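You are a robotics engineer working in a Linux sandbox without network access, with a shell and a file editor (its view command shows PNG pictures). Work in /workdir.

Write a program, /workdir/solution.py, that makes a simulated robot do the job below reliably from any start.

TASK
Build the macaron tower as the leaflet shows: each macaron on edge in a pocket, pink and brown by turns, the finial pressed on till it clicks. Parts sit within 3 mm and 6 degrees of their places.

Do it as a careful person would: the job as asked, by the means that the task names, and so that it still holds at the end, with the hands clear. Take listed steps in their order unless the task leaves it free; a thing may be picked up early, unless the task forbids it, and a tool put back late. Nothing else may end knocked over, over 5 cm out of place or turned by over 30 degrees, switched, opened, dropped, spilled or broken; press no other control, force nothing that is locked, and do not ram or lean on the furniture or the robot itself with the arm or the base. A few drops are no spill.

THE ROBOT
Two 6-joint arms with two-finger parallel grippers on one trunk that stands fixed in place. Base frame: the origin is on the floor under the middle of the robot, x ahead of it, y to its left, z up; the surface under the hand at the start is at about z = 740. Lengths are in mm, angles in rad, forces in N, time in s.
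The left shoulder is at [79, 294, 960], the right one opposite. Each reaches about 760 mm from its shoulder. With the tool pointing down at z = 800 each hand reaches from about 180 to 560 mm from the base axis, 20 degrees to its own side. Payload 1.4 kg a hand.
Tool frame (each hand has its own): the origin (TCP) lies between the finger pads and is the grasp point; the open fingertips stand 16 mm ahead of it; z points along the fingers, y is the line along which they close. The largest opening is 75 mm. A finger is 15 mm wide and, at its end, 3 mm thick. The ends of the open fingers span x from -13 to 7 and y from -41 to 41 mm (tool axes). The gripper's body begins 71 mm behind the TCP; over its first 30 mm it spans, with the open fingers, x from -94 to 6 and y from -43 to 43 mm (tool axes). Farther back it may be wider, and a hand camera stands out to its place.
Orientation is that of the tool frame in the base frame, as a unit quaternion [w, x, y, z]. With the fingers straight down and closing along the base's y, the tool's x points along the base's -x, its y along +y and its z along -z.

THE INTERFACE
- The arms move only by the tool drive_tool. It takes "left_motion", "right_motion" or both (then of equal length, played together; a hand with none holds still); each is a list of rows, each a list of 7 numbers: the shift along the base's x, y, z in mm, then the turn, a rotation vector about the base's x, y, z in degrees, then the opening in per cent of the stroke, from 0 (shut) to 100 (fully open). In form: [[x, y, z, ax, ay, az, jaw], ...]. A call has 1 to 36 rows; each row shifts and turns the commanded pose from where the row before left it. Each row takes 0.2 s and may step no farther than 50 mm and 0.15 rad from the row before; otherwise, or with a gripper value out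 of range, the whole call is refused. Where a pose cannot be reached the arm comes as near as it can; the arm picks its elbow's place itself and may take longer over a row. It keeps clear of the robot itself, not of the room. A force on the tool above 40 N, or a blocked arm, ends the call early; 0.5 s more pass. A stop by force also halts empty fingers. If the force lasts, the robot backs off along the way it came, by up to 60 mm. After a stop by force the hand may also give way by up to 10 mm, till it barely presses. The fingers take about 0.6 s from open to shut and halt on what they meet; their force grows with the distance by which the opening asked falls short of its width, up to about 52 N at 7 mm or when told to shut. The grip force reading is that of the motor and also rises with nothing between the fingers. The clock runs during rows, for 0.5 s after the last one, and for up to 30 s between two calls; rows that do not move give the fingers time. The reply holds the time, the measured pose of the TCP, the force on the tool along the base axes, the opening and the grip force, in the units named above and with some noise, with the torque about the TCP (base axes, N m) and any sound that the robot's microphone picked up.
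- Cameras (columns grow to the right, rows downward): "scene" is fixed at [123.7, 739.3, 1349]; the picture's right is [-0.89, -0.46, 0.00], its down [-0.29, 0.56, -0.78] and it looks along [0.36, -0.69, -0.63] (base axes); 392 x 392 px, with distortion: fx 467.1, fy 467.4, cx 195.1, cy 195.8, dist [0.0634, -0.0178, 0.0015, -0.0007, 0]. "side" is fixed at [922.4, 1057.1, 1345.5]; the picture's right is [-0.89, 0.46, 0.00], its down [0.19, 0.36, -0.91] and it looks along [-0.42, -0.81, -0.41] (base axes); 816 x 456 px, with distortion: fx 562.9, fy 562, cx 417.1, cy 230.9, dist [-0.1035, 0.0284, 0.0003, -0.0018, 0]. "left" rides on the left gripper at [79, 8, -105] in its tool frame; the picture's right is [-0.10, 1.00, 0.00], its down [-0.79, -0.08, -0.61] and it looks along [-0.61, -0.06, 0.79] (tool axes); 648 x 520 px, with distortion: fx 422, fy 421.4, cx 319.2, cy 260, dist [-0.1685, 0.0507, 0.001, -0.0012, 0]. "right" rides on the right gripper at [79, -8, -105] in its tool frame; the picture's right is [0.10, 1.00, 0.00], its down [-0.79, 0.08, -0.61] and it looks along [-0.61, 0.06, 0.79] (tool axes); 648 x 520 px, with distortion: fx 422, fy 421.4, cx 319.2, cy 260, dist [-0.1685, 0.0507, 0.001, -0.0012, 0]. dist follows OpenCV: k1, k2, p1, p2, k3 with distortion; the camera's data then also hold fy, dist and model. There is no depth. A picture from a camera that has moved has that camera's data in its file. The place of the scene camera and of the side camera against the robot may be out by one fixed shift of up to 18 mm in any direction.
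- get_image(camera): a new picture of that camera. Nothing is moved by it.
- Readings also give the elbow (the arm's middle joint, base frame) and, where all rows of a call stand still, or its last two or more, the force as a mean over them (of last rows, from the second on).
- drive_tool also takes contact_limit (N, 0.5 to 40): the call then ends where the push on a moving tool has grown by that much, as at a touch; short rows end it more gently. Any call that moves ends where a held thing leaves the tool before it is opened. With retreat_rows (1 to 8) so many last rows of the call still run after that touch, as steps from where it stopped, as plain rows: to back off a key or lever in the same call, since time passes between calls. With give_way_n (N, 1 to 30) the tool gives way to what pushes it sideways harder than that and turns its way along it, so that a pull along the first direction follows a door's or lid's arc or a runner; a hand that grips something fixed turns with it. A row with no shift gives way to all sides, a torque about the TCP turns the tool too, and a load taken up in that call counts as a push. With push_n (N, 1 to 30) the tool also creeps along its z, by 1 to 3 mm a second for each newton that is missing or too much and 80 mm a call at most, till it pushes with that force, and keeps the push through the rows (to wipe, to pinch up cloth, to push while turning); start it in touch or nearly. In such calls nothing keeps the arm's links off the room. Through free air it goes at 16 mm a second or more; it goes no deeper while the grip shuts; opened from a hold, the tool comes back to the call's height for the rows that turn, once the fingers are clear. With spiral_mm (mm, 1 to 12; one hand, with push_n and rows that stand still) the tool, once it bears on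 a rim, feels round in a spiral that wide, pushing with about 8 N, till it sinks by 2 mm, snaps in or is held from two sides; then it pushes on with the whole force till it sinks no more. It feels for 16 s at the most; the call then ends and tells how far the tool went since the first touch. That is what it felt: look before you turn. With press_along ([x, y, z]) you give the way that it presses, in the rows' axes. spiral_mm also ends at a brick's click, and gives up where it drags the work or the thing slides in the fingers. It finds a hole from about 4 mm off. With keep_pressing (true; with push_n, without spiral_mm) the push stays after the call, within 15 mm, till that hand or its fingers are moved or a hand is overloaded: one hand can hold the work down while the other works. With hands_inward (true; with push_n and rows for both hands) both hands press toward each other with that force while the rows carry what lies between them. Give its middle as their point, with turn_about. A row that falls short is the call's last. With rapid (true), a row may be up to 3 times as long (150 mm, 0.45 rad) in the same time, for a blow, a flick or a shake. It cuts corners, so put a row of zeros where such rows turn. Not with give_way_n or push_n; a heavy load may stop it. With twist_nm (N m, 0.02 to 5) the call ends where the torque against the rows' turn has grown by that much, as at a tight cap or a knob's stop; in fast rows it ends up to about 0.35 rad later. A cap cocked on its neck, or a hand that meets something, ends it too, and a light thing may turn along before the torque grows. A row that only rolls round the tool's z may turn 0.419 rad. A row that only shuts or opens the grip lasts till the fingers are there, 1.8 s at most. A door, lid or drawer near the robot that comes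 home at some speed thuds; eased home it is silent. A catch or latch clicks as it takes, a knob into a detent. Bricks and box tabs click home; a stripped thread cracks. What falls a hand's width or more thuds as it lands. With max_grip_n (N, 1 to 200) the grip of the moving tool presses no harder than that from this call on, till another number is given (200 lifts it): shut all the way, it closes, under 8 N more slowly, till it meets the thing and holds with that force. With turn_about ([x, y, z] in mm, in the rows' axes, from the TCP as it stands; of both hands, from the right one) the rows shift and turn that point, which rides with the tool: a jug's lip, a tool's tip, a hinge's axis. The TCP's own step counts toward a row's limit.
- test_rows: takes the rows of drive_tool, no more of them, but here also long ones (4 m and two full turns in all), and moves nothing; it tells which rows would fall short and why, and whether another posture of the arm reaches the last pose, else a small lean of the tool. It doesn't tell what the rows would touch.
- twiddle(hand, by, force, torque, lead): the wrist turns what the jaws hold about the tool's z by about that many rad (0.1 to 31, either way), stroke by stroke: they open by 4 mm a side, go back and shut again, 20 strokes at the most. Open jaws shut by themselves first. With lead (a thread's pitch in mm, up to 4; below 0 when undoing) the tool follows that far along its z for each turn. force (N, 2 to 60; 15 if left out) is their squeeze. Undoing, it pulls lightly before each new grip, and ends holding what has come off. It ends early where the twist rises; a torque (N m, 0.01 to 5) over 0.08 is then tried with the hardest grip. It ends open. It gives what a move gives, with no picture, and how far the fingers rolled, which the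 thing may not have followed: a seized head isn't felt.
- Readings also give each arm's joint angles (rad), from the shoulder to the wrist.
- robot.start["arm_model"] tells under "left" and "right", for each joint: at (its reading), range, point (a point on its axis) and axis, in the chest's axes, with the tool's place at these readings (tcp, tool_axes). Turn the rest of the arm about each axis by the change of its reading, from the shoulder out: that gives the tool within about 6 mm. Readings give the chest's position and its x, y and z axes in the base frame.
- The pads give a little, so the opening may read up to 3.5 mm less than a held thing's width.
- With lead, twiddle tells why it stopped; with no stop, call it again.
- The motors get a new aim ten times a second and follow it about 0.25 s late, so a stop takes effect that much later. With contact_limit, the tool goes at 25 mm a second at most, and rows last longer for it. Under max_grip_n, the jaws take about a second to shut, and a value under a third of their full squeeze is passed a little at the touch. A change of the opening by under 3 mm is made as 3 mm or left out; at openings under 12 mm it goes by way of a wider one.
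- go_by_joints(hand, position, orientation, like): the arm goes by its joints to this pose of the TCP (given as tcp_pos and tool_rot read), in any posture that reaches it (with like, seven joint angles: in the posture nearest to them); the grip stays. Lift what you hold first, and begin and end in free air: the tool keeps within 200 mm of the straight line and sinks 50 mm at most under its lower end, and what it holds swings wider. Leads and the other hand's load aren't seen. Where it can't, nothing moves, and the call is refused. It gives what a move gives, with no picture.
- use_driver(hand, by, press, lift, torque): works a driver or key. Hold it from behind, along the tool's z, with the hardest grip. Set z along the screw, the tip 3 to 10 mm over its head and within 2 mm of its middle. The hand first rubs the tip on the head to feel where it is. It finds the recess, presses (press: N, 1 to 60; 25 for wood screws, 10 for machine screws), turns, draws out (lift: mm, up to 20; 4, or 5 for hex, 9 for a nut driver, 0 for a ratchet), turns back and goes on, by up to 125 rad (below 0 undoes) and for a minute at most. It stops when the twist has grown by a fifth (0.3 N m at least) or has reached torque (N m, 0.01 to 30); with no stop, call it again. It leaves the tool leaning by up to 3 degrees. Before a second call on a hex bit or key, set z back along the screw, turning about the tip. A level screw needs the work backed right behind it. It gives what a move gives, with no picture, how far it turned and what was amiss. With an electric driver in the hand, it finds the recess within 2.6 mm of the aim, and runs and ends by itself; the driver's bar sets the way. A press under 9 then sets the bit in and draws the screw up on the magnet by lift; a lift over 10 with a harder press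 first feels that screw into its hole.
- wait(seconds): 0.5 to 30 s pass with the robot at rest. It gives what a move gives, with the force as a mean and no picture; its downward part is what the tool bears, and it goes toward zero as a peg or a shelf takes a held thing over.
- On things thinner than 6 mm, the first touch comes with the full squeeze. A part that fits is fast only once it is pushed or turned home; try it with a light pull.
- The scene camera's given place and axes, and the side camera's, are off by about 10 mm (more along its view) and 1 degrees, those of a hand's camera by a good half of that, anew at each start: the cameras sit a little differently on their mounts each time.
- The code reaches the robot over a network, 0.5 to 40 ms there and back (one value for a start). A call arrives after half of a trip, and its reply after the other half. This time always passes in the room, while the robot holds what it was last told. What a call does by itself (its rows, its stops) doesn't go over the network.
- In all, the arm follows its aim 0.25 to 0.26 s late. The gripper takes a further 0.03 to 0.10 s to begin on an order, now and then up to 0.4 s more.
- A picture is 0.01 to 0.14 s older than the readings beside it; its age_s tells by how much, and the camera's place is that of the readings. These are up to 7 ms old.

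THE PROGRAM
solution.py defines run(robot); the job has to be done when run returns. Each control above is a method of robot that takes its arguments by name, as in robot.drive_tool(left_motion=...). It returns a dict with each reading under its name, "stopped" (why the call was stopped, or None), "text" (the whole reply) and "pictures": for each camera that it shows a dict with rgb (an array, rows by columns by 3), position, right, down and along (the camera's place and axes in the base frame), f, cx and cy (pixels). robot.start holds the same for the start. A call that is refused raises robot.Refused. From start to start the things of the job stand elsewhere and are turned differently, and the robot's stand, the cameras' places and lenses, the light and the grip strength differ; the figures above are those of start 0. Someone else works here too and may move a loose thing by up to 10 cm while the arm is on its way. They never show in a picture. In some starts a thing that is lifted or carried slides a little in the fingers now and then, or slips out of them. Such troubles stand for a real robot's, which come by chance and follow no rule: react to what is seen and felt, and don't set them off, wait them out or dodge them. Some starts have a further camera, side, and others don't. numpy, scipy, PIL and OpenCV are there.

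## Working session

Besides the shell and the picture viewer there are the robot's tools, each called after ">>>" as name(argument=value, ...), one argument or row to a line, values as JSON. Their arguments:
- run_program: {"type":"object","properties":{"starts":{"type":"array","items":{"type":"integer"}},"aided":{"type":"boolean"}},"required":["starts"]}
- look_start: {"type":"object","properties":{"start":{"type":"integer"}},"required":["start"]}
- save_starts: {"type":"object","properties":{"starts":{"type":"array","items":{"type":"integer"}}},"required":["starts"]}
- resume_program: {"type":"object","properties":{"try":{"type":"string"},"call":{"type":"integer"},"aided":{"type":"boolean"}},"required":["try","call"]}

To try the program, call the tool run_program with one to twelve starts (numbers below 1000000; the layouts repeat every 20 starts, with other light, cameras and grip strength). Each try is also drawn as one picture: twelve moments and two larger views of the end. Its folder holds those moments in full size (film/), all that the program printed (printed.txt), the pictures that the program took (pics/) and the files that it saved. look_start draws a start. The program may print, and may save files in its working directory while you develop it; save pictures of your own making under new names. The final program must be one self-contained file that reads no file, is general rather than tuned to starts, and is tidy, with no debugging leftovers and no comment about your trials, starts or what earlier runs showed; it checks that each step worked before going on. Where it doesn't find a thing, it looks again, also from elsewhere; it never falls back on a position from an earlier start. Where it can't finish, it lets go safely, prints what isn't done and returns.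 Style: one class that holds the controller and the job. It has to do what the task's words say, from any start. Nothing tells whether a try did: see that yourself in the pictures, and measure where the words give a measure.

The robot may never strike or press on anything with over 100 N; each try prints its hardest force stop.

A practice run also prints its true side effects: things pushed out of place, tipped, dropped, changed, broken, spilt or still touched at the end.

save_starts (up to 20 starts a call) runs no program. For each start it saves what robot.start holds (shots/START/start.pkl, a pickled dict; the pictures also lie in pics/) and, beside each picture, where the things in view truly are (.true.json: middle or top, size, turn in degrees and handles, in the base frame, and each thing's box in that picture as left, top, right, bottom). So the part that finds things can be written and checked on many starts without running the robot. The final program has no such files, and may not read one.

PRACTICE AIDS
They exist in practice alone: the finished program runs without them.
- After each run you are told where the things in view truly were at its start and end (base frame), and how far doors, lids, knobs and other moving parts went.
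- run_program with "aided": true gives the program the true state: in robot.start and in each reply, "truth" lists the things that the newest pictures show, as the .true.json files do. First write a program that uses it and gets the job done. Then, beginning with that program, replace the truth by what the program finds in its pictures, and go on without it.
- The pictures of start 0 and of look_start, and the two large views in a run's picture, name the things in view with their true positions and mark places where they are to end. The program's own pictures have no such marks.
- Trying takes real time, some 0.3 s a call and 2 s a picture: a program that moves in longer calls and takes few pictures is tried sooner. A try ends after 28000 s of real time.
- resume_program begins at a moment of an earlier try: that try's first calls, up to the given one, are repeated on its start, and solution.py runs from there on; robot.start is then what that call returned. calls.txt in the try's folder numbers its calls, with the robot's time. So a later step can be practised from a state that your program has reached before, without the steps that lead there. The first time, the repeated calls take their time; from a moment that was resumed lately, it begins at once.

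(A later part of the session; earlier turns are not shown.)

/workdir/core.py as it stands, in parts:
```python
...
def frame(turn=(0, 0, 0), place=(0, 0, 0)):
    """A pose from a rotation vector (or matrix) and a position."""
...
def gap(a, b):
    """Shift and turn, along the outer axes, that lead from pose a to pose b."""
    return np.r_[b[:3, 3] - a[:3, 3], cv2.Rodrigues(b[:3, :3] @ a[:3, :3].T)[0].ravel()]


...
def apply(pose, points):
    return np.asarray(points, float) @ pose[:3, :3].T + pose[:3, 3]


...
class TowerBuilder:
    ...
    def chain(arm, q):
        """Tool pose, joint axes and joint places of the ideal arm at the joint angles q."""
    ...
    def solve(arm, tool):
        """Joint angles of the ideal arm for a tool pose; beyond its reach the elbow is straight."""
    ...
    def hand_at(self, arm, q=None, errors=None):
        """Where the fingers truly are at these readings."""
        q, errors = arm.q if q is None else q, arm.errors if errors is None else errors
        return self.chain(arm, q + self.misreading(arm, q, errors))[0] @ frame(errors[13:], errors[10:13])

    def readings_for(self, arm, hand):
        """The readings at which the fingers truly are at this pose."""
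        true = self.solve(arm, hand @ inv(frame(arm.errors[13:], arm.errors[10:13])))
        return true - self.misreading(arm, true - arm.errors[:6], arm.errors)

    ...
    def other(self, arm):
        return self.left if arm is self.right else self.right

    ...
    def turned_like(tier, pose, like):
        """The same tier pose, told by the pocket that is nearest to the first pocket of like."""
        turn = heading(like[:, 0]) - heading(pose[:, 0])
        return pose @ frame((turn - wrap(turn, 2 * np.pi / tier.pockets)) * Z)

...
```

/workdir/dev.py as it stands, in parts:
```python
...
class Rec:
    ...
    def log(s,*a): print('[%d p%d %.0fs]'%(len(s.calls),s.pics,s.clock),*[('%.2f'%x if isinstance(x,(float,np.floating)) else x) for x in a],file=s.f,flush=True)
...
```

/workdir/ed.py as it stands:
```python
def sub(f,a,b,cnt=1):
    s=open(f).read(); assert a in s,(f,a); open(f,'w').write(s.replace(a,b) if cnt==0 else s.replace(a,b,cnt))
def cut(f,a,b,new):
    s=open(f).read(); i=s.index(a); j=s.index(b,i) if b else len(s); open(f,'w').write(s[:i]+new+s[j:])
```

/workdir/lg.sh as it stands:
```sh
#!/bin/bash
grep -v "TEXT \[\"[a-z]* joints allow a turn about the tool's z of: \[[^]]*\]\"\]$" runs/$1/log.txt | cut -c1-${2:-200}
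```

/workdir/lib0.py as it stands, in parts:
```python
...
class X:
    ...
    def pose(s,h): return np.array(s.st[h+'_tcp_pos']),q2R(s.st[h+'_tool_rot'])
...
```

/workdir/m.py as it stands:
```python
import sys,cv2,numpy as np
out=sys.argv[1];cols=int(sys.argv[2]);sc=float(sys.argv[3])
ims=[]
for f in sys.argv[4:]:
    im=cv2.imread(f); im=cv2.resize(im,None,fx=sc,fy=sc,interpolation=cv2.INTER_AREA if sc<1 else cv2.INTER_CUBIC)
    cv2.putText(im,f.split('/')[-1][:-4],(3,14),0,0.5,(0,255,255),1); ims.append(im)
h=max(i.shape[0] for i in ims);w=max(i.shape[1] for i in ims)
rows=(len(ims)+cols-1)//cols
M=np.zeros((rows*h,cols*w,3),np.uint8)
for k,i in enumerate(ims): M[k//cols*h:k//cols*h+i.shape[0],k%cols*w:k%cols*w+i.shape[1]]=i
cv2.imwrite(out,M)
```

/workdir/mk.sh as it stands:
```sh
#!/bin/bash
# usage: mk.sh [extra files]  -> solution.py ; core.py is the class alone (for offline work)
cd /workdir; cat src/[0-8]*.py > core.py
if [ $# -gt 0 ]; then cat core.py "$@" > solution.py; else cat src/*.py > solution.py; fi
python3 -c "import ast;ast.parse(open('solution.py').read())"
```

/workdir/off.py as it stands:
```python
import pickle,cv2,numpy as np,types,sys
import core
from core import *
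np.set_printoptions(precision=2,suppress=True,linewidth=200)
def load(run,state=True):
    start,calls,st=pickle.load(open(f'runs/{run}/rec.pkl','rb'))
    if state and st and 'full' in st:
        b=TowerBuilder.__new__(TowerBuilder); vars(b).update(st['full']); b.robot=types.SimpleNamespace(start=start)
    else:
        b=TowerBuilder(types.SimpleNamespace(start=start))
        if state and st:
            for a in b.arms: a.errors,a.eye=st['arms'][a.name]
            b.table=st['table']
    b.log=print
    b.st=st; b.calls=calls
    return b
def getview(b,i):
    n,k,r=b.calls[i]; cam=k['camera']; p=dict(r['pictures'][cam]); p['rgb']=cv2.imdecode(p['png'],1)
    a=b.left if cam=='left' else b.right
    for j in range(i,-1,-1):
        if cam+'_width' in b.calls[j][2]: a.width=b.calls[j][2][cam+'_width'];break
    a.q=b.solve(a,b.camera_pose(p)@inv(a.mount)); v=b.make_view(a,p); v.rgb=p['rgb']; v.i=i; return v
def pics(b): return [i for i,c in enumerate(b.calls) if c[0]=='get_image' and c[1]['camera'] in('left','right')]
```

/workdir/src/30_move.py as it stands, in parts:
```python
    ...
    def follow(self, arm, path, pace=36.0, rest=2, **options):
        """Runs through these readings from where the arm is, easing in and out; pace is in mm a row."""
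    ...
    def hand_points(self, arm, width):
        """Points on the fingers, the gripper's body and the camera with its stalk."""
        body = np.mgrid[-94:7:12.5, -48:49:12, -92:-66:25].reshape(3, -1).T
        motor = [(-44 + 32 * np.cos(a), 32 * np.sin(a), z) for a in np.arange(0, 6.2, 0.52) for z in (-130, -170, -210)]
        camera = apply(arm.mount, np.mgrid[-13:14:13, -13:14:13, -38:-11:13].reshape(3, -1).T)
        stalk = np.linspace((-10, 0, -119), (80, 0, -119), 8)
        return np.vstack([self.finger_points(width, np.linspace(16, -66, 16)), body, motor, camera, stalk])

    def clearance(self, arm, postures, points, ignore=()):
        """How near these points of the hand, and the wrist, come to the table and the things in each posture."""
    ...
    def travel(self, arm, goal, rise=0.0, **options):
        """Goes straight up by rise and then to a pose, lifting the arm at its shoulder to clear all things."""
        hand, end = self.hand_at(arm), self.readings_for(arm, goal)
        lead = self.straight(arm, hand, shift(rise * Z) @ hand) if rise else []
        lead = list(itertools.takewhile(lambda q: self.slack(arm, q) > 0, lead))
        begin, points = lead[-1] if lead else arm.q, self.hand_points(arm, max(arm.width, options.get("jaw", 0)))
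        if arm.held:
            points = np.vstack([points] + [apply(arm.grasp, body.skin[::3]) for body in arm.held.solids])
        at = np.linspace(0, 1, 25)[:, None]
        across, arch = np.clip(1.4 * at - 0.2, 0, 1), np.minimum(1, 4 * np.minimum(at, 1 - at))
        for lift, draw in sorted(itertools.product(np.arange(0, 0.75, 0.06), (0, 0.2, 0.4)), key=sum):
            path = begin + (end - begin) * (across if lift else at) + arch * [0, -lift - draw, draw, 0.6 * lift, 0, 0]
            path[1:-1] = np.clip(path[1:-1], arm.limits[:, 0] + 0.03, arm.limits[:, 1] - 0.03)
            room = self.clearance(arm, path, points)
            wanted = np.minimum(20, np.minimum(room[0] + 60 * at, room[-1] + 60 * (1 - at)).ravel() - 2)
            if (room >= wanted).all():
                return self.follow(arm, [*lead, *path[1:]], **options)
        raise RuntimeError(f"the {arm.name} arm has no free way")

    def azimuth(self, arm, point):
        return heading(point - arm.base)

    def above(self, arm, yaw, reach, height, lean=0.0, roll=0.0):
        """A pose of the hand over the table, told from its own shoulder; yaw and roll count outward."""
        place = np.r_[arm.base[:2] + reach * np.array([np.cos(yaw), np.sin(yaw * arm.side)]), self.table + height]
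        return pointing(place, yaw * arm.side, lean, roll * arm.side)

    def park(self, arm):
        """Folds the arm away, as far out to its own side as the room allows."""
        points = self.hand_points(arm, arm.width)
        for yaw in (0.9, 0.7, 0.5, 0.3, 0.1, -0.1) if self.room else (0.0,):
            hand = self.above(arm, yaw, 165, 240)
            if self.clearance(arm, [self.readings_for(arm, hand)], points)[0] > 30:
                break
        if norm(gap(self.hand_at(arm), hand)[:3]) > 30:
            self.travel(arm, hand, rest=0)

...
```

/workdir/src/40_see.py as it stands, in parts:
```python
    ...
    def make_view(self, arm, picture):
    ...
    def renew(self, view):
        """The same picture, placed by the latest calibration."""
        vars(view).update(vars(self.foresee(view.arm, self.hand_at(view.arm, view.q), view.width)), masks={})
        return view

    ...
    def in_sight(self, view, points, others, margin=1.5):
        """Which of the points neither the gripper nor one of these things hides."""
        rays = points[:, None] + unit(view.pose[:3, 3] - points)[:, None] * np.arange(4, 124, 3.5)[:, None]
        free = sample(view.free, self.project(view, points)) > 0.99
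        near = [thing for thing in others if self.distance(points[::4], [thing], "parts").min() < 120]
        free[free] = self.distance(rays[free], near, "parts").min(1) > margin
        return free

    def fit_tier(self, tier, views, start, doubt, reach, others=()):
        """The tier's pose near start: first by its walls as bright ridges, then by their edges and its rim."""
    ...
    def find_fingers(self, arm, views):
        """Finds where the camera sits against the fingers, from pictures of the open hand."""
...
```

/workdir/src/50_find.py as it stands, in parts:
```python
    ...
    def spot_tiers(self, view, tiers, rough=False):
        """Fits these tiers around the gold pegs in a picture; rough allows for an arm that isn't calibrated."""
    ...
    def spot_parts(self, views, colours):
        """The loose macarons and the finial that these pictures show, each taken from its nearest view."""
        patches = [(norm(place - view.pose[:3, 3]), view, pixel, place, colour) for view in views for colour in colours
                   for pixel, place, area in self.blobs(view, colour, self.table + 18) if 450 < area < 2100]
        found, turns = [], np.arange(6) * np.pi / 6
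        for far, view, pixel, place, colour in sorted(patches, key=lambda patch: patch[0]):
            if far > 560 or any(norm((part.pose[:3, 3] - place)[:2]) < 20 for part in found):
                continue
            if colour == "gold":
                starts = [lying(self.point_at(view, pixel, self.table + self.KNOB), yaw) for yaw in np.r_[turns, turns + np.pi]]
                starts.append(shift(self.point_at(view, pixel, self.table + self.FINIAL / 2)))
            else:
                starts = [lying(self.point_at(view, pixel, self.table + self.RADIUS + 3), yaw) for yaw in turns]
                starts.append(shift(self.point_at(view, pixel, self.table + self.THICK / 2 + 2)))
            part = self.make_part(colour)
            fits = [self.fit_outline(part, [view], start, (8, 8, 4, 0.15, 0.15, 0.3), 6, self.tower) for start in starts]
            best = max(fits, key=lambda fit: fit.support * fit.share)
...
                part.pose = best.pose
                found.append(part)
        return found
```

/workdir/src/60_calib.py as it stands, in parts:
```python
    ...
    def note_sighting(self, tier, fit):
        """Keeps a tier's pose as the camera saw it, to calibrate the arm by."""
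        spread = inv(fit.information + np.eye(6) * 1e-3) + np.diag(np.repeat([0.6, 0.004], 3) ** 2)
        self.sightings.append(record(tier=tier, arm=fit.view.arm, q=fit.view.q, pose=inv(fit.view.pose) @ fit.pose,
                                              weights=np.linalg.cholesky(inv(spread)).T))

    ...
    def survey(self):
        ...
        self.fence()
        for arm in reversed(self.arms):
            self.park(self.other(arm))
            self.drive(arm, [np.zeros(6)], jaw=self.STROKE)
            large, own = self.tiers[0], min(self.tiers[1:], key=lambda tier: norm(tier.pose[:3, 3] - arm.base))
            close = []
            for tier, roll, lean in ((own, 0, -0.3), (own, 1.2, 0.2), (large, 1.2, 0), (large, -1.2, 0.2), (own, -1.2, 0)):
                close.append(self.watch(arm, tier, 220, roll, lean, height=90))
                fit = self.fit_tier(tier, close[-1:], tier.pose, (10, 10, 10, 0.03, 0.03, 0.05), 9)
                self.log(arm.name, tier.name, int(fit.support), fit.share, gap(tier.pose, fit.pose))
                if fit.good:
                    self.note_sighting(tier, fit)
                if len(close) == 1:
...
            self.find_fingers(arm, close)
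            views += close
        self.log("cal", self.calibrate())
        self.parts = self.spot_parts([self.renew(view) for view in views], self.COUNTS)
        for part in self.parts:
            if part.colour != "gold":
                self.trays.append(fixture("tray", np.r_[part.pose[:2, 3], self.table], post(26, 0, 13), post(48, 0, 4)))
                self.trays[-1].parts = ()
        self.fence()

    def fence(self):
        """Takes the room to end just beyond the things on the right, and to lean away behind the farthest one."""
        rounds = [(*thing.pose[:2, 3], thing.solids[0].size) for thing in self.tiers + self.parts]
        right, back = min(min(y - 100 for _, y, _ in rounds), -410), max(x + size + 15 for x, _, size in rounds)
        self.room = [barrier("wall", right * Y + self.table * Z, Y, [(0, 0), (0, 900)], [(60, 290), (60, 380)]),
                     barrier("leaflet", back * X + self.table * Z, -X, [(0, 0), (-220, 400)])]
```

```bash
cd /workdir && ./lg.sh 012_start14; python3 m.py v/a.png 4 0.6 $(ls runs/012_start14/pics/*_right.png | tail -5) runs/012_start14/pics/000_right.png
```

```text
[26 p12 44s] cal [2.73 3.09 2.09 2.33 1.58 1.63 2.02 2.23 3.83 4.4  3.39 2.48 2.73 3.5 ]
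[30 p13 62s] right small tier 62 0.98 [ 5.74 -3.26  1.56 -0.01  0.   -0.  ]
[32 p14 66s] right small tier 23 0.40 [ 5.56 -0.03  5.74 -0.02 -0.02 -0.01]
[34 p15 69s] right large tier 138 1.00 [-0.96  2.6  11.09  0.01  0.02 -0.  ]
[36 p16 74s] right large tier 133 0.99 [ 2.45 -1.03 10.95  0.01  0.02 -0.  ]
[38 p17 78s] right small tier 18 0.31 [ 0.27  1.81 -0.79  0.    0.01  0.02]
[38 p17 78s] Traceback (most recent call last):
  File "solution.py", line 969, in run
    b.survey()
    ~~~~~~~~^^
  File "solution.py", line 811, in survey
    self.park(self.other(arm))
    ~~~~~~~~~^^^^^^^^^^^^^^^^^
  File "solution.py", line 359, in park
    self.travel(arm, hand, rest=0)
    ~~~~~~~~~~~^^^^^^^^^^^^^^^^^^^
  File "solution.py", line 341, in travel
    raise RuntimeError(f"the {arm.name} arm has no free way")
RuntimeError: the right arm has no free way
```

View /workdir/v/a.png

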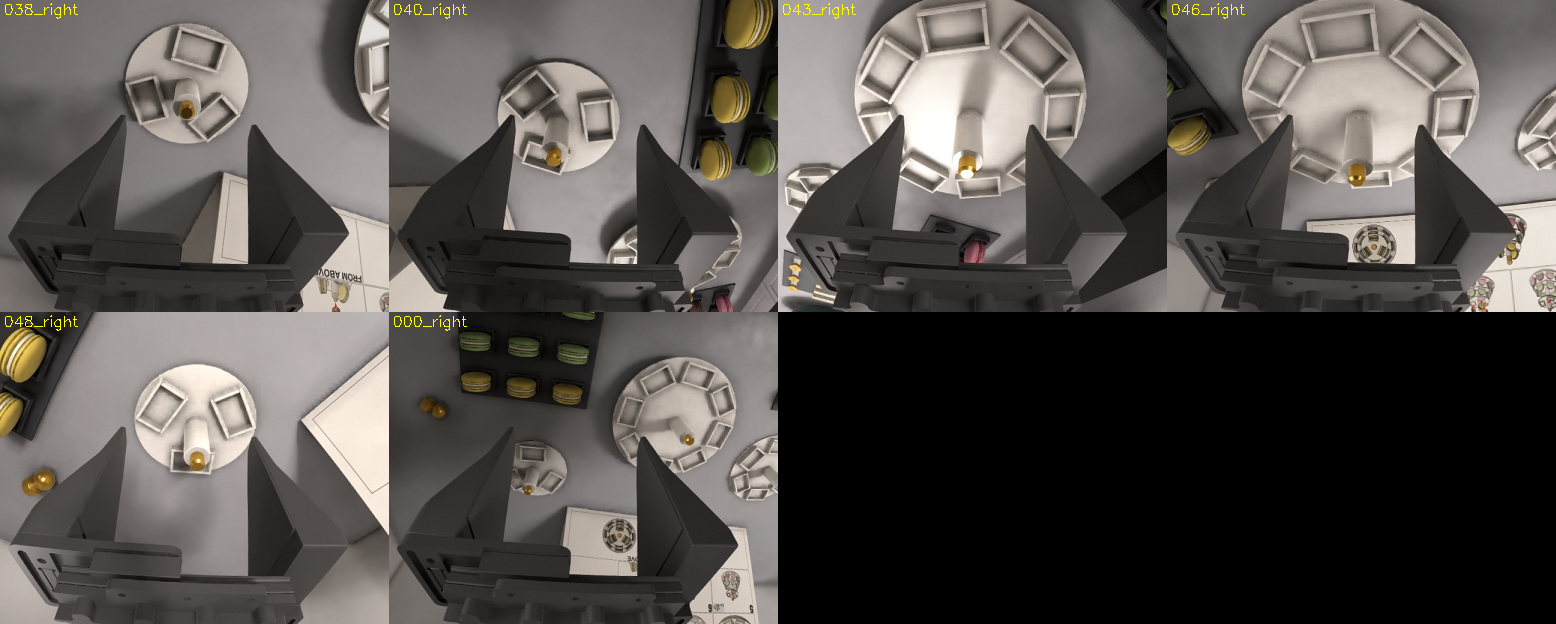

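```bash
cd /workdir && python3 - <<'EOF'
from ed import *
cut('src/30_move.py','        for lift, draw in sorted(','    def azimuth(','''        detours, best = itertools.product(np.arange(0, 0.75, 0.07), (0, 0.2, 0.4), (0, 0.25)), None
        for lift, draw, swing in sorted(detours, key=sum):
            path = begin + (end - begin) * (across if lift else at) + arch * [arm.side * swing, -lift - draw, draw, 0.6 * lift, 0, 0]
            path[1:-1] = np.clip(path[1:-1], arm.limits[:, 0] + 0.03, arm.limits[:, 1] - 0.03)
            room = self.clearance(arm, path, points)
            spare = (room - np.minimum(20, np.minimum(room[0] + 60 * at, room[-1] + 60 * (1 - at)).ravel() - 2)).min()
            if not best or spare > best[0] + 1:
                best = spare, path
            if best[0] > -1:
                break
        if best[0] < -14:
            raise RuntimeError(f"the {arm.name} arm has no free way")
        self.follow(arm, [*lead, *best[1][1:]], **options)

''')
cut('src/60_calib.py','''                fit = self.fit_tier(tier, close[-1:]''','''            self.find_fingers(arm, close)''','''                if len(close) == 1:
                    self.find_fingers(arm, close + [self.make_view(arm, self.robot.start["pictures"][arm.name])])
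                for _, fit in self.spot_tiers(self.renew(close[-1]), [tier], rough=True):
                    self.log(arm.name, tier.name, int(fit.support), fit.share, gap(tier.pose, fit.pose))
                    if norm(gap(tier.pose, fit.pose)[:3]) < 40:
                        self.note_sighting(tier, fit)
''')
EOF
./mk.sh dev.py e6.py; cat > t14.py <<'EOF'
from off import *
b=load('012_start14',False)
b.table=b.st['table']
for a in b.arms: a.errors,a.eye=b.st['arms'][a.name]
for t,(n,c,p) in zip(b.tiers,b.st['things']): t.pose=p
b.fence();b.left.q=b.readings_for(b.left,b.above(b.left,.9,165,240))
for i in (31,37):
    v=getview(b,i); print([(f.support,f.share,gap(t.pose,f.pose)) for t,f in b.spot_tiers(v,b.tiers[2:],True)])
b.follow=lambda a,p,**k: print(np.array(p)[::4],b.clearance(a,p,b.hand_points(a,75)))
b.park(b.right)
EOF
time python3 t14.py
```

```text
[(np.float32(52.0), np.float32(0.8965517), array([ 6.52, -0.12, 13.58, -0.  ,  0.02, -2.09]))]
[(np.float32(48.0), np.float32(0.8727273), array([ 5.24, -0.77, 12.16,  0.04, -0.01,  2.09]))]
[[ 0.17  0.58  1.55  0.91  1.6   1.17]
 [ 0.16  0.44  1.64  0.97  1.6   0.96]
 [ 0.15  0.31  1.72  1.03  1.6   0.76]
 [ 0.14  0.17  1.8   1.09  1.6   0.56]
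 [ 0.13  0.03  1.89  1.15  1.59  0.36]
 [ 0.12 -0.11  1.97  1.21  1.59  0.16]] [ 99.52 109.5  119.7  131.86 139.31 146.49 153.39  28.91  27.58  26.43  25.46  23.28  18.66  17.39  16.27  15.37  14.67  14.15  13.82  13.68  13.72  13.52   9.82   6.3 ]
real	0m1.869s
user	0m1.863s
sys	0m0.108s
```

```bash
cd /workdir && python3 - <<'EOF'
from ed import *
sub('src/30_move.py','for yaw in (0.9, 0.7, 0.5, 0.3, 0.1, -0.1) if self.room else (0.0,):','for yaw in (0.9, 0.7, 0.5, 0.3, 0.0) if self.room else (0.0,):')
sub('src/30_move.py','points)[0] > 30:\n                break','points)[0] > 15:\n                break')
EOF
./mk.sh dev.py e6.py
```

```text
(no output)
```

>>> run_program(
  starts=[14],
)

```text
start 14: the program ran to its end; ended at 143 s after 60 calls; force stops 0; side effects: none; picture: runs/013_start14/film.png
truly, at the start (base frame, mm): large tier middle [362.0, -7.0, 785.0], turned 84.0 degrees; pink macaron middle [234.0, 190.0, 765.0], turned -84.0 degrees; brown macaron middle [289.0, 196.0, 765.0], turned -84.0 degrees; pink macaron middle [227.0, 255.0, 765.0], turned -84.0 degrees; brown macaron middle [282.0, 261.0, 765.0], turned -84.0 degrees; pink macaron middle [220.0, 321.0, 765.0], turned -84.0 degrees; brown macaron middle [275.0, 327.0, 765.0], turned -84.0 degrees; pink macaron middle [212.0, 387.0, 765.0], turned -84.0 degrees; brown macaron middle [268.0, 393.0, 765.0], turned -84.0 degrees; medium tier middle [437.0, 223.0, 774.0], turned 96.0 degrees; green macaron middle [279.0, -306.0, 765.0], turned -92.0 degrees; green macaron middle [282.0, -241.0, 765.0], turned -92.0 degrees; green macaron middle [284.0, -175.0, 765.0], turned -92.0 degrees; green macaron middle [223.0, -304.0, 765.0], turned -92.0 degrees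; green macaron middle [226.0, -239.0, 765.0], turned -92.0 degrees; green macaron middle [228.0, -173.0, 765.0], turned -92.0 degrees
truly, at the end (base frame, mm): large tier middle [362.0, -7.0, 785.0], turned 84.0 degrees; pink macaron middle [234.0, 190.0, 765.0], turned -84.0 degrees; brown macaron middle [328.0, 131.0, 751.0], turned -124.0 degrees; pink macaron middle [227.0, 255.0, 765.0], turned -84.0 degrees; brown macaron middle [283.0, 262.0, 765.0], turned -84.0 degrees; pink macaron middle [220.0, 321.0, 765.0], turned -84.0 degrees; brown macaron middle [275.0, 327.0, 765.0], turned -84.0 degrees; pink macaron middle [213.0, 387.0, 765.0], turned -84.0 degrees; brown macaron middle [268.0, 393.0, 765.0], turned -84.0 degrees; medium tier middle [437.0, 223.0, 774.0], turned 96.0 degrees; green macaron middle [279.0, -306.0, 765.0], turned -92.0 degrees; green macaron middle [282.0, -241.0, 765.0], turned -92.0 degrees; green macaron middle [284.0, -175.0, 765.0], turned -92.0 degrees; green macaron middle [223.0, -304.0, 765.0], turned -92.0 degrees; green macaron middle [226.0, -239.0, 765.0], turned -92.0 degrees; green macaron middle [228.0, -173.0, 765.0], turned -92.0 degrees
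```

```bash
cd /workdir && ./lg.sh 013_start14 260 | tail -n +12; tail -8 runs/013_start14/calls.txt | cut -c1-200; python3 - <<'EOF'
import pickle
s,c,st=pickle.load(open('runs/013_start14/rec.pkl','rb'));print(c[-1][2]['text'][:900])
EOF
```

```text
[50 p22 108s] cal [2.6  3.04 3.02 1.89 2.   1.91 1.43 2.61 2.96 5.35 4.32 3.04 2.94 3.37 3.81 3.21 3.   4.91 4.02 2.8  1.55 2.66 2.97 1.44]
[50 p22 108s] 19 [array([340.93,  -8.2 , 768.78]), array([420.62, 220.88, 746.78]), array([ 469.11, -226.41,  746.78])]
[50 p22 108s] [ 15.82  -8.74  15.52  48.79  11.42 -37.94   1.85   2.86   7.68  12.94] [1.04 0.31 1.71] [-1.82 -5.71  0.75]
[50 p22 108s] [-15.68  -9.31  25.37  69.87 -19.22 -21.69   1.32   8.88  12.24 -23.26] [1.14 0.84 2.05] [ 5.08 -8.28 -1.15]
[50 p22 108s] 742.78
[52 p23 128s] refit large tier 146 0.99 [-0.88 -0.84  0.27  0.02  0.47 -0.29]
[52 p23 128s] way 5 brown macaron 0.00 22.00 [ 0.59  0.32  2.36  0.41  1.57 -0.81] [ 0.93  0.49  1.97  0.64  1.57 -1.5 ]
[54 p24 133s] refit brown macaron 96 1.00 [ 2.3   0.07  1.15  0.12  0.45 -1.03]
[59 p24 141s] took brown macaron [ 1.53 -0.99 -0.22 -0.14 -0.49 -0.17] 20.90 3.70
[60 p24 144s] TEXT ['stopped in row 10 (left hand): the held thing left the tool; the commanded pose is now the measured one']
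[60 p24 144s] Traceback (most recent call last):
  File "solution.py", line 990, in run
    b.travel(a,shift(b.HOVER*Z)@L.pose@own,rise=30)
    ~~~~~~~~^^^^^^^^^^^^^^^^^^^^^^^^^^^^^^^^^^^^^^^
  File "solution.py", line 346, in travel
    self.follow(arm, [*lead, *best[1][1:]], **options)
    ~~~~~~~~~~~^^^^^^^^^^^^^^^^^^^^^^^^^^^^^^^^^^^^^^^
  File "solution.py", line 280, in follow
    self.drive(arm, [gap(a, b) for a, b in zip(poses, poses[1:])] + [np.zeros(6)] * rest, **options)
    ~~~~~~~~~~^^^^^^^^^^^^^^^^^^^^^^^^^^^^^^^^^^^^^^^^^^^^^^^^^^^^^^^^^^^^^^^^^^^^^^^^^^^^^^^^^^^^^^
  File "solution.py", line 270, in drive
    raise RuntimeError(f"the {arm.name} arm was stopped: {self.reply['stopped']}")
RuntimeError: the left arm was stopped: stopped in row 10 (left hand): the held thing left the tool; the commanded pose is now the measured one

53 133.1 s drive_tool
54 133.1 s get_image
55 134.5 s drive_tool
56 135.9 s drive_tool
57 137.2 s drive_tool
58 138.2 s drive_tool
59 140.6 s drive_tool
60 143.5 s drive_tool
clock: 143.5
left_tcp_pos: [307.0, 56.7, 839.2]
left_tool_rot: [0.029, 0.92, 0.391, 0.005]
left_wrist_force: [2.2, -1.8, 0.7]
left_torque: [0.02, 0.03, -0.01]
left_width: 0.0
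left_grasp_force: 29.7
left_joint angles: [0.902, 0.377, 0.0, 1.955, 0.75, 1.566, -1.436]
left_elbow: [133.0, 208.1, 1204.9]
right_tcp_pos: [249.9, -298.0, 974.6]
right_tool_rot: [0.031, -0.002, 1.0, -0.002]
right_wrist_force: [0.3, -0.1, -0.2]
right_torque: [0.0, 0.02, 0.0]
right_width: 74.8
right_grasp_force: 0.2
right_joint angles: [0.012, -0.202, 0.0, 2.019, 1.262, 1.574, 0.007]
right_elbow: [26.8, -300.0, 1218.9]
left joints allow a turn about the tool's z of: [0.524, -3.665]
chest position: [-0.1, 0.1, 960.1]
chest axes: [[1.0, 0.0, 0.0], [0.0, 1.0, 0.0], [0.0, 0.0, 1.0]]
stopped in row 10 (left hand): the held thing left the tool; the commanded pose is now the measured one
```

```bash
cd /workdir && cat > t15.py <<'EOF'
from off import *
b=load('013_start14')
for p in b.parts: print(p.name,p.pose[:3,3],p.pose[:3,2])
EOF
python3 t15.py | grep -v "pink\|green"; ls runs/013_start14
```

```text
yellow macaron [ 314.92 -244.41  767.98] [ 1.   -0.05 -0.01]
brown macaron [266.4  261.7  768.57] [ 0.99  0.1  -0.07]
brown macaron [273.59 195.36 768.87] [1.   0.09 0.  ]
yellow macaron [ 318.52 -179.17  766.93] [ 1.   -0.05 -0.  ]
finial [ 362.66 -395.98  749.01] [ 0.46  0.89 -0.01]
brown macaron [259.85 328.36 766.04] [ 1.    0.08 -0.03]
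yellow macaron [ 311.05 -310.98  765.23] [ 1.   -0.06 -0.02]
brown macaron [254.   394.62 765.47] [ 1.    0.09 -0.02]
calls.txt
ck_survey_50.pkl
film
film.png
log.txt
pics
printed.txt
rec.pkl
solution.py
```

>>> run_program(
  starts=[11],
)

```text
start 11: the program ran to its end; ended at 108 s after 50 calls; force stops 0; side effects: none; picture: runs/014_start11/film.png
truly, at the start (base frame, mm): large tier middle [352.0, 9.0, 785.0], turned -98.0 degrees; pink macaron middle [205.0, 182.0, 765.0], turned -95.0 degrees; brown macaron middle [260.0, 178.0, 765.0], turned -95.0 degrees; pink macaron middle [210.0, 248.0, 765.0], turned -95.0 degrees; brown macaron middle [266.0, 243.0, 765.0], turned -95.0 degrees; pink macaron middle [215.0, 314.0, 765.0], turned -95.0 degrees; brown macaron middle [271.0, 309.0, 765.0], turned -95.0 degrees; pink macaron middle [221.0, 380.0, 765.0], turned -95.0 degrees; brown macaron middle [277.0, 375.0, 765.0], turned -95.0 degrees; medium tier middle [449.0, 291.0, 774.0], turned -155.0 degrees; green macaron middle [284.0, -311.0, 765.0], turned -82.0 degrees; green macaron middle [275.0, -245.0, 765.0], turned -82.0 degrees; green macaron middle [266.0, -180.0, 765.0], turned -82.0 degrees; green macaron middle [228.0, -318.0, 765.0], turned -82.0 degrees; green macaron middle [219.0, -253.0, 765.0], turned -82.0 degrees; green macaron middle [211.0, -187.0, 765.0], turned -82.0 degrees
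truly, at the end (base frame, mm): large tier middle [352.0, 9.0, 785.0], turned -98.0 degrees; pink macaron middle [205.0, 182.0, 765.0], turned -95.0 degrees; brown macaron middle [260.0, 178.0, 765.0], turned -95.0 degrees; pink macaron middle [210.0, 248.0, 765.0], turned -95.0 degrees; brown macaron middle [266.0, 243.0, 765.0], turned -95.0 degrees; pink macaron middle [215.0, 314.0, 765.0], turned -95.0 degrees; brown macaron middle [271.0, 309.0, 765.0], turned -95.0 degrees; pink macaron middle [221.0, 380.0, 765.0], turned -95.0 degrees; brown macaron middle [277.0, 375.0, 765.0], turned -95.0 degrees; medium tier middle [449.0, 291.0, 774.0], turned -155.0 degrees; green macaron middle [284.0, -311.0, 765.0], turned -82.0 degrees; green macaron middle [275.0, -245.0, 765.0], turned -82.0 degrees; green macaron middle [266.0, -180.0, 765.0], turned -82.0 degrees; green macaron middle [228.0, -318.0, 765.0], turned -82.0 degrees; green macaron middle [219.0, -253.0, 765.0], turned -82.0 degrees; green macaron middle [211.0, -187.0, 765.0], turned -82.0 degrees
```

```bash
cd /workdir && ./lg.sh 014_start11 200 | tail -n 16; python3 t15.py | grep "pink\|green"
```

```text
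  File "solution.py", line 831, in survey
    self.parts = self.spot_parts([self.renew(view) for view in views], self.COUNTS)
                 ~~~~~~~~~~~~~~~^^^^^^^^^^^^^^^^^^^^^^^^^^^^^^^^^^^^^^^^^^^^^^^^^^^
  File "solution.py", line 738, in spot_parts
    fits = [self.fit_outline(part, [view], start, (8, 8, 4, 0.15, 0.15, 0.3), 6, self.tower) for start in starts]
            ~~~~~~~~~~~~~~~~^^^^^^^^^^^^^^^^^^^^^^^^^^^^^^^^^^^^^^^^^^^^^^^^^^^^^^^^^^^^^^^^
  File "solution.py", line 650, in fit_outline
    edges = edges[:, self.in_sight(view, edges[0], others)]
                     ~~~~~~~~~~~~~^^^^^^^^^^^^^^^^^^^^^^^^
  File "solution.py", line 556, in in_sight
    free = sample(view.free, self.project(view, points)) > 0.99
           ~~~~~~^^^^^^^^^^^^^^^^^^^^^^^^^^^^^^^^^^^^^^^
  File "solution.py", line 91, in sample
    at = np.clip(pixels, -9, 9999).astype(np.float32).reshape(-1, pixels.shape[-2], 2)
ValueError: cannot reshape array of size 0 into shape (0,2)

green macaron [ 263.53 -177.74  768.31] [ 1.   -0.05  0.01]
green macaron [ 255.32 -307.02  765.95] [-1.    0.05 -0.01]
pink macaron [203.7  323.06 767.85] [ 1.    0.09 -0.01]
green macaron [ 258.41 -241.89  765.86] [ 1.   -0.05 -0.03]
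pink macaron [209.79 257.34 767.65] [ 1.    0.09 -0.01]
pink macaron [216.06 191.36 768.55] [ 1.    0.09 -0.01]
green macaron [ 199.12 -303.52  768.79] [ 1.   -0.04 -0.  ]
green macaron [ 201.87 -237.59  766.29] [ 1.   -0.04 -0.02]
pink macaron [197.63 388.79 767.93] [ 1.    0.09 -0.  ]
green macaron [ 205.   -171.54  766.37] [ 1.   -0.05 -0.01]
green macaron [ 260.19 -181.1   763.81] [ 1.   -0.09 -0.01]
```

```bash
cd /workdir && cat > t16.py <<'EOF'
from off import *
import json,glob
def truth(s):
    T={}
    for f in glob.glob(f'shots/{s}/pics/*.true.json'):
        for x in json.load(open(f))['things']: T[(x['name'],*x['centre'])]=x
    return list(T.values())
def prep(run):
    b=load(run,False);b.table=b.st['table']
    for a in b.arms: a.errors,a.eye=b.st['arms'][a.name]
    for t,(n,c,p) in zip(b.tiers,b.st['things']): t.pose=p
    S=[]
    for i in pics(b)[:22]:
        v=getview(b,i)
        for t,f in b.spot_tiers(v,b.tiers): b.note_sighting(t,f)
        for p in b.spot_parts([v],['pink','brown','green']): S.append((v.arm.name,v.q,p.colour,p.pose[:3,3],apply(inv(v.pose),p.pose[:3,3])))
    return b,S
if __name__=='__main__':
    D={}
    for run in ('010_start5','011_start18','013_start14','014_start11'):
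        b,S=prep(run); b.calls=b.robot=b.log=None; D[run]=(b,S,truth(int(run.split('start')[1]))); print(len(b.sightings),len(S))
    pickle.dump(D,open('v/cal.pkl','wb'))
EOF
python3 - <<'EOF'
from ed import *
sub('src/45_outline.py','''                edges = edges[:, self.in_sight(view, edges[0], others)]
''','''                edges = edges[:, self.in_sight(view, edges[0], others)] if edges.size else edges
''')
sub('src/50_find.py','''            if best.good and best.share > 0.8 and best.support > 60:
''','''            known = any(norm(gap(other.pose, best.pose)[:3]) < 18 for other in found)
            if best.good and best.share > 0.8 and best.support > 60 and not known:
''')
EOF
./mk.sh dev.py e6.py; time python3 t16.py
cat > t17.py <<'EOF'
from off import *
D=pickle.load(open('v/cal.pkl','rb'))
for run,(b,S,T) in D.items():
  tt={x['name']:x for x in T if 'tier' in x['name']}
  for a in b.arms:
    sg=[s for s in b.sightings if s.arm is a and s.tier.name in tt]
    ms=[(q,c,min((np.array(x['centre'])-[0,0,.5] for x in T if x['name'].startswith(col)),key=lambda y:norm(y-w-(np.array(tt['large tier']['centre'])-b.tiers[0].pose[:3,3])*[1,1,0]))) for n,q,col,w,c in S if n==a.name]
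    def res(e):
        r=[e/np.r_[[.1]*6,.01,.01,.03,.03,[2]*3,[.008]*3]]
        for s in sg:
            x=tt[s.tier.name];P=frame(np.radians(x['yaw']+90)*Z,(*x['centre'][:2],740+s.tier.base))
            p=b.hand_at(a,s.q,e)@a.eye@s.pose; g=gap(b.turned_like(s.tier,p,P),P); g[5]*=.1; r.append(s.weights@g)
        for q,c,w in ms:
            d=(apply(b.hand_at(a,q,e)@a.eye,c)-w)/(norm(c)/150); r.append(d/(1+d@d/10)**.5)
        return np.concatenate(r)
    r=least_squares(res,a.errors,x_scale='jac');e=r.x
    print(run,a.name,len(sg),len(ms),'rms',np.sqrt(np.mean(r.fun**2)).round(2),(e[:10]*1e3).round(),e[10:13].round(1),(e[13:]*1e3).round())
    print('    tcp err',*[gap(b.chain(a,q)[0],b.hand_at(a,q,e))[:3].round() for q in [b.solve(a,b.above(a,*p)) for p in((-.3,300,230),(-.3,200,30),(-.3,330,30),(-.3,450,30),(-.3,330,30,0,1.5))]])
EOF
time python3 t17.py
```

```text
20 38
23 48
26 46
25 43
010_start5 left 9 23 rms 1.68 [-21.  23. -15.  15. -33. -51.  -0.  11.   2. -17.] [ 0.9 -0.1 -0.8] [-4. -9.  0.]
    tcp err [ 0.  3. -2.] [ 6. -1.  1.] [ 2.  3. -2.] [-2.  7. -5.] [ 2.  0. -0.]
010_start5 right 7 15 rms 1.71 [  2. -60.  86. -98. -35.  68.   6.  -2.   5.  62.] [1.  0.3 1.4] [ 3. -2.  0.]
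    tcp err [-2. 10. -3.] [-4.  9. -0.] [-4.  9.  0.] [ 0. 11. -4.] [1. 8. 5.]
011_start18 left 11 26 rms 1.67 [ -2. -41.  36. -40. -13.  58.   4.  -5.  17.   2.] [2.2 0.2 7.2] [  6. -15.  -0.]
    tcp err [-2. -4. -3.] [-2. -4. -4.] [-1. -4. -2.] [ 1. -4. -3.] [ 3. -5.  0.]
011_start18 right 5 22 rms 1.19 [-25.  30.   0.  16.  10. -31.  -1. -16.  60. -59.] [-0.8  2.1 -2.6] [ 0. -2. -2.]
    tcp err [ 1. -8. -5.] [-18. -11.  -5.] [-11. -13.  -8.] [ -4. -14.  -8.] [-13. -12. -10.]
013_start14 left 13 25 rms 2.26 [-12.  38. -28.  31.   6. -44.  -2.  12.   7. -13.] [ 0.3 -0.1 -2.9] [-6.  3.  0.]
    tcp err [ 1.  6. -2.] [7. 3. 1.] [ 3.  6. -2.] [-2.  9. -3.] [ 2.  5. -2.]
013_start14 right 5 21 rms 1.19 [ -45.   37.  -33.   50.  -23.  -64.   -5.   10.   94. -103.] [-0.5  2.1  0.9] [10.  3. -2.]
    tcp err [  1. -11.  -5.] [ 4. -5. -3.] [  3. -11.  -4.] [  1. -18.  -3.] [  2. -10.  -4.]
014_start11 left 10 21 rms 1.66 [ 0. 11. 13. -9. 13. -7. -0. 10. 13. 47.] [-0.6 -0.2 -3.2] [5. 2. 0.]
    tcp err [ 0.  2. -3.] [4. 1. 1.] [ 0.  2. -1.] [-2.  3. -4.] [ 0.  3. -1.]
014_start11 right 6 22 rms 1.0 [ 31.  -3.   1. -29.  49. -21.   0.  16. -15.  25.] [ 1.2 -0.9  1.7] [  0. -10.   1.]
    tcp err [ 5.  1. -2.] [19.  2.  1.] [11.  4.  1.] [ 5.  6. -2.] [11.  5.  0.]
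real	1m3.855s
user	1m2.197s
sys	0m1.103s

real	0m8.084s
user	0m8.020s
sys	0m0.075s
```

```bash
cd /workdir && cat > t17.py <<'EOF'
from off import *
D=pickle.load(open('v/cal.pkl','rb'))
J=[]
for run,(b,S,T) in D.items():
  tt={x['name']:x for x in T if 'tier' in x['name']}
  a=b.left
  sg=[s for s in b.sightings if s.arm is a and s.tier.name in tt]
  ms=[(q,c,min((np.array(x['centre'])-[0,0,.5] for x in T if x['name'].startswith(col)),key=lambda y:norm(y-w-(np.array(tt['large tier']['centre'])-b.tiers[0].pose[:3,3])*[1,1,0]))) for n,q,col,w,c in S if n==a.name]
  J.append((b,a,tt,sg,ms))
def res1(j,e,g,pr=0):
    b,a,tt,sg,ms=j
    r=[e[:16]/np.r_[[.1]*6,.01,.01,.03,.03,[2]*3,[.008]*3],e[16:22]/np.r_[[1]*3,[.005]*3]*g[5],e[22:]/.3]
    eye=a.eye@frame(e[19:22],e[16:19]) 
    for s in sg:
        k=int(s.tier.name[0]=='m')
        x=tt[s.tier.name];P=frame(np.radians(x['yaw']+90)*Z,(*(x['centre'][:2]+e[22+2*k:24+2*k]),740+s.tier.base+g[3+k]))
        o=s.pose.copy();o[:3,3]*=1+g[k]
        p=b.hand_at(a,s.q,e[:16])@eye@o; d=gap(b.turned_like(s.tier,p,P),P); d[5]*=.1; r.append(s.weights@d)
        if pr: print('   ',s.tier.name[0],int(norm(o[:3,3])),d[:3].round(1),(d[3:5]*1e3).round(),(s.weights@d).round(1))
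    for q,c,w in ms:
        d=(apply(b.hand_at(a,q,e[:16])@eye,c*(1+g[2]))-w)/(norm(c)/150); r.append(d/(1+d@d/10)**.5)
    return np.concatenate(r)
def res(x): return np.concatenate([res1(j,x[5+26*k:31+26*k],np.r_[x[:5],1e3]) for k,j in enumerate(J)])
x0=np.r_[np.zeros(5),np.concatenate([np.r_[j[1].errors,np.zeros(10)] for j in J])]
r=least_squares(res,x0,x_scale='jac',max_nfev=8);print(r.x[:3]*100,r.x[3:5],np.sqrt(np.mean(r.fun**2)))
for k,j in enumerate(J):
    e=r.x[5+26*k:31+26*k];print((e[:10]*1e3).round(),e[10:13].round(1),(e[13:16]*1e3).round())
    b,a=j[:2]
    print('    tcp err',*[gap(b.chain(a,q)[0],b.hand_at(a,q,e[:16]))[:3].round() for q in [b.solve(a,b.above(a,*p)) for p in((-.3,300,230),(-.3,200,30),(-.3,330,30),(-.3,450,30),(-.3,330,30,0,1.5))]])
    if k==2: res1(j,e,np.r_[r.x[:5],1e3],1)
EOF
time python3 t17.py
```

```text
[0.78 1.18 0.59] [ 0.76 -2.19] 1.5352936050455477
[-19.  19. -20.  23. -30. -46.   0.   2.  14.  -3.] [2.4 0.8 0.7] [-1. -8. -0.]
    tcp err [-2.  4. -1.] [-0.  2. -0.] [-1.  5. -2.] [-3.  7. -4.] [-2. -0. -1.]
[ -3. -39.  30. -37. -15.  58.   4. -10.  21.  12.] [3.5 0.4 6.1] [  6. -13.  -1.]
    tcp err [-2. -4. -1.] [-6. -3. -4.] [-3. -3. -1.] [ 1. -4. -2.] [ 1. -6.  1.]
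[-13.  34. -38.  48.   6. -44.  -2.   2.  15.  -7.] [ 1.5 -0.  -0.5] [-5.  0.  0.]
    tcp err [-1.  7. -0.] [-0.  6. -0.] [-1.  8. -2.] [-3. 10. -2.] [-2.  5. -3.]
    l 489 [ 0.8 -4.  -0.2] [  0. -16.] [ 0.3 -5.7  0.2  0.  -3.4 -0. ]
    m 384 [-0.6 -4.1 -0. ] [ 9. -7.] [-1.2 -6.8  0.3  1.8 -1.4 -0.2]
    m 352 [ 1.7 -2.5  0.2] [ 4. -2.] [ 2.9 -4.   0.4  0.6 -0.3  0. ]
    m 377 [ 0.7  1.9 -0.1] [ 4. -0.] [ 0.8  3.1  0.1  0.7 -0.  -0. ]
    l 361 [1.1 1.8 0.4] [ 7. -1.] [ 1.8  3.   0.6  1.5 -0.3  0.1]
    m 442 [2.3 4.3 1. ] [  0. -11.] [ 3.4  7.2  1.9  0.1 -2.   0. ]
    m 385 [-0.1 -0.4 -1.5] [-0. -2.] [-0.5 -0.2 -1.8 -0.  -0.4 -0.1]
    l 470 [-0.6 -1.5 -1.1] [ 1. -6.] [-1.  -1.8 -1.6  0.2 -1.4  0. ]
    m 220 [ 0.3 -2.7  1.5] [2. 9.] [ 0.4 -4.4  2.4  0.4  1.8 -0. ]
    m 252 [-0.2 -0.9 -1.4] [ 7. -3.] [-0.5 -1.5 -2.1  1.6 -0.7 -0. ]
    l 216 [ 2.9  3.4 -0. ] [ 18. -10.] [ 4.7  5.6 -0.   4.4 -2.5  0.1]
    l 216 [ 2.   2.2 -0.4] [17.  4.] [ 3.3  3.6 -0.8  4.1  0.9 -0. ]
    m 248 [-0.2 -3.  -0.9] [-3.  8.] [-0.3 -4.9 -1.5 -0.6  1.7 -0.1]
[ -1.  10.  -1.   9.  12. -11.  -0.   1.  22.  29.] [ 0.3  0.1 -1. ] [ 5. -1.  0.]
    tcp err [-1.  3. -1.] [-2.  4. -0.] [-2.  4. -2.] [-2.  4. -3.] [-3.  3. -2.]
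real	0m27.084s
user	0m27.667s
sys	0m0.061s
```

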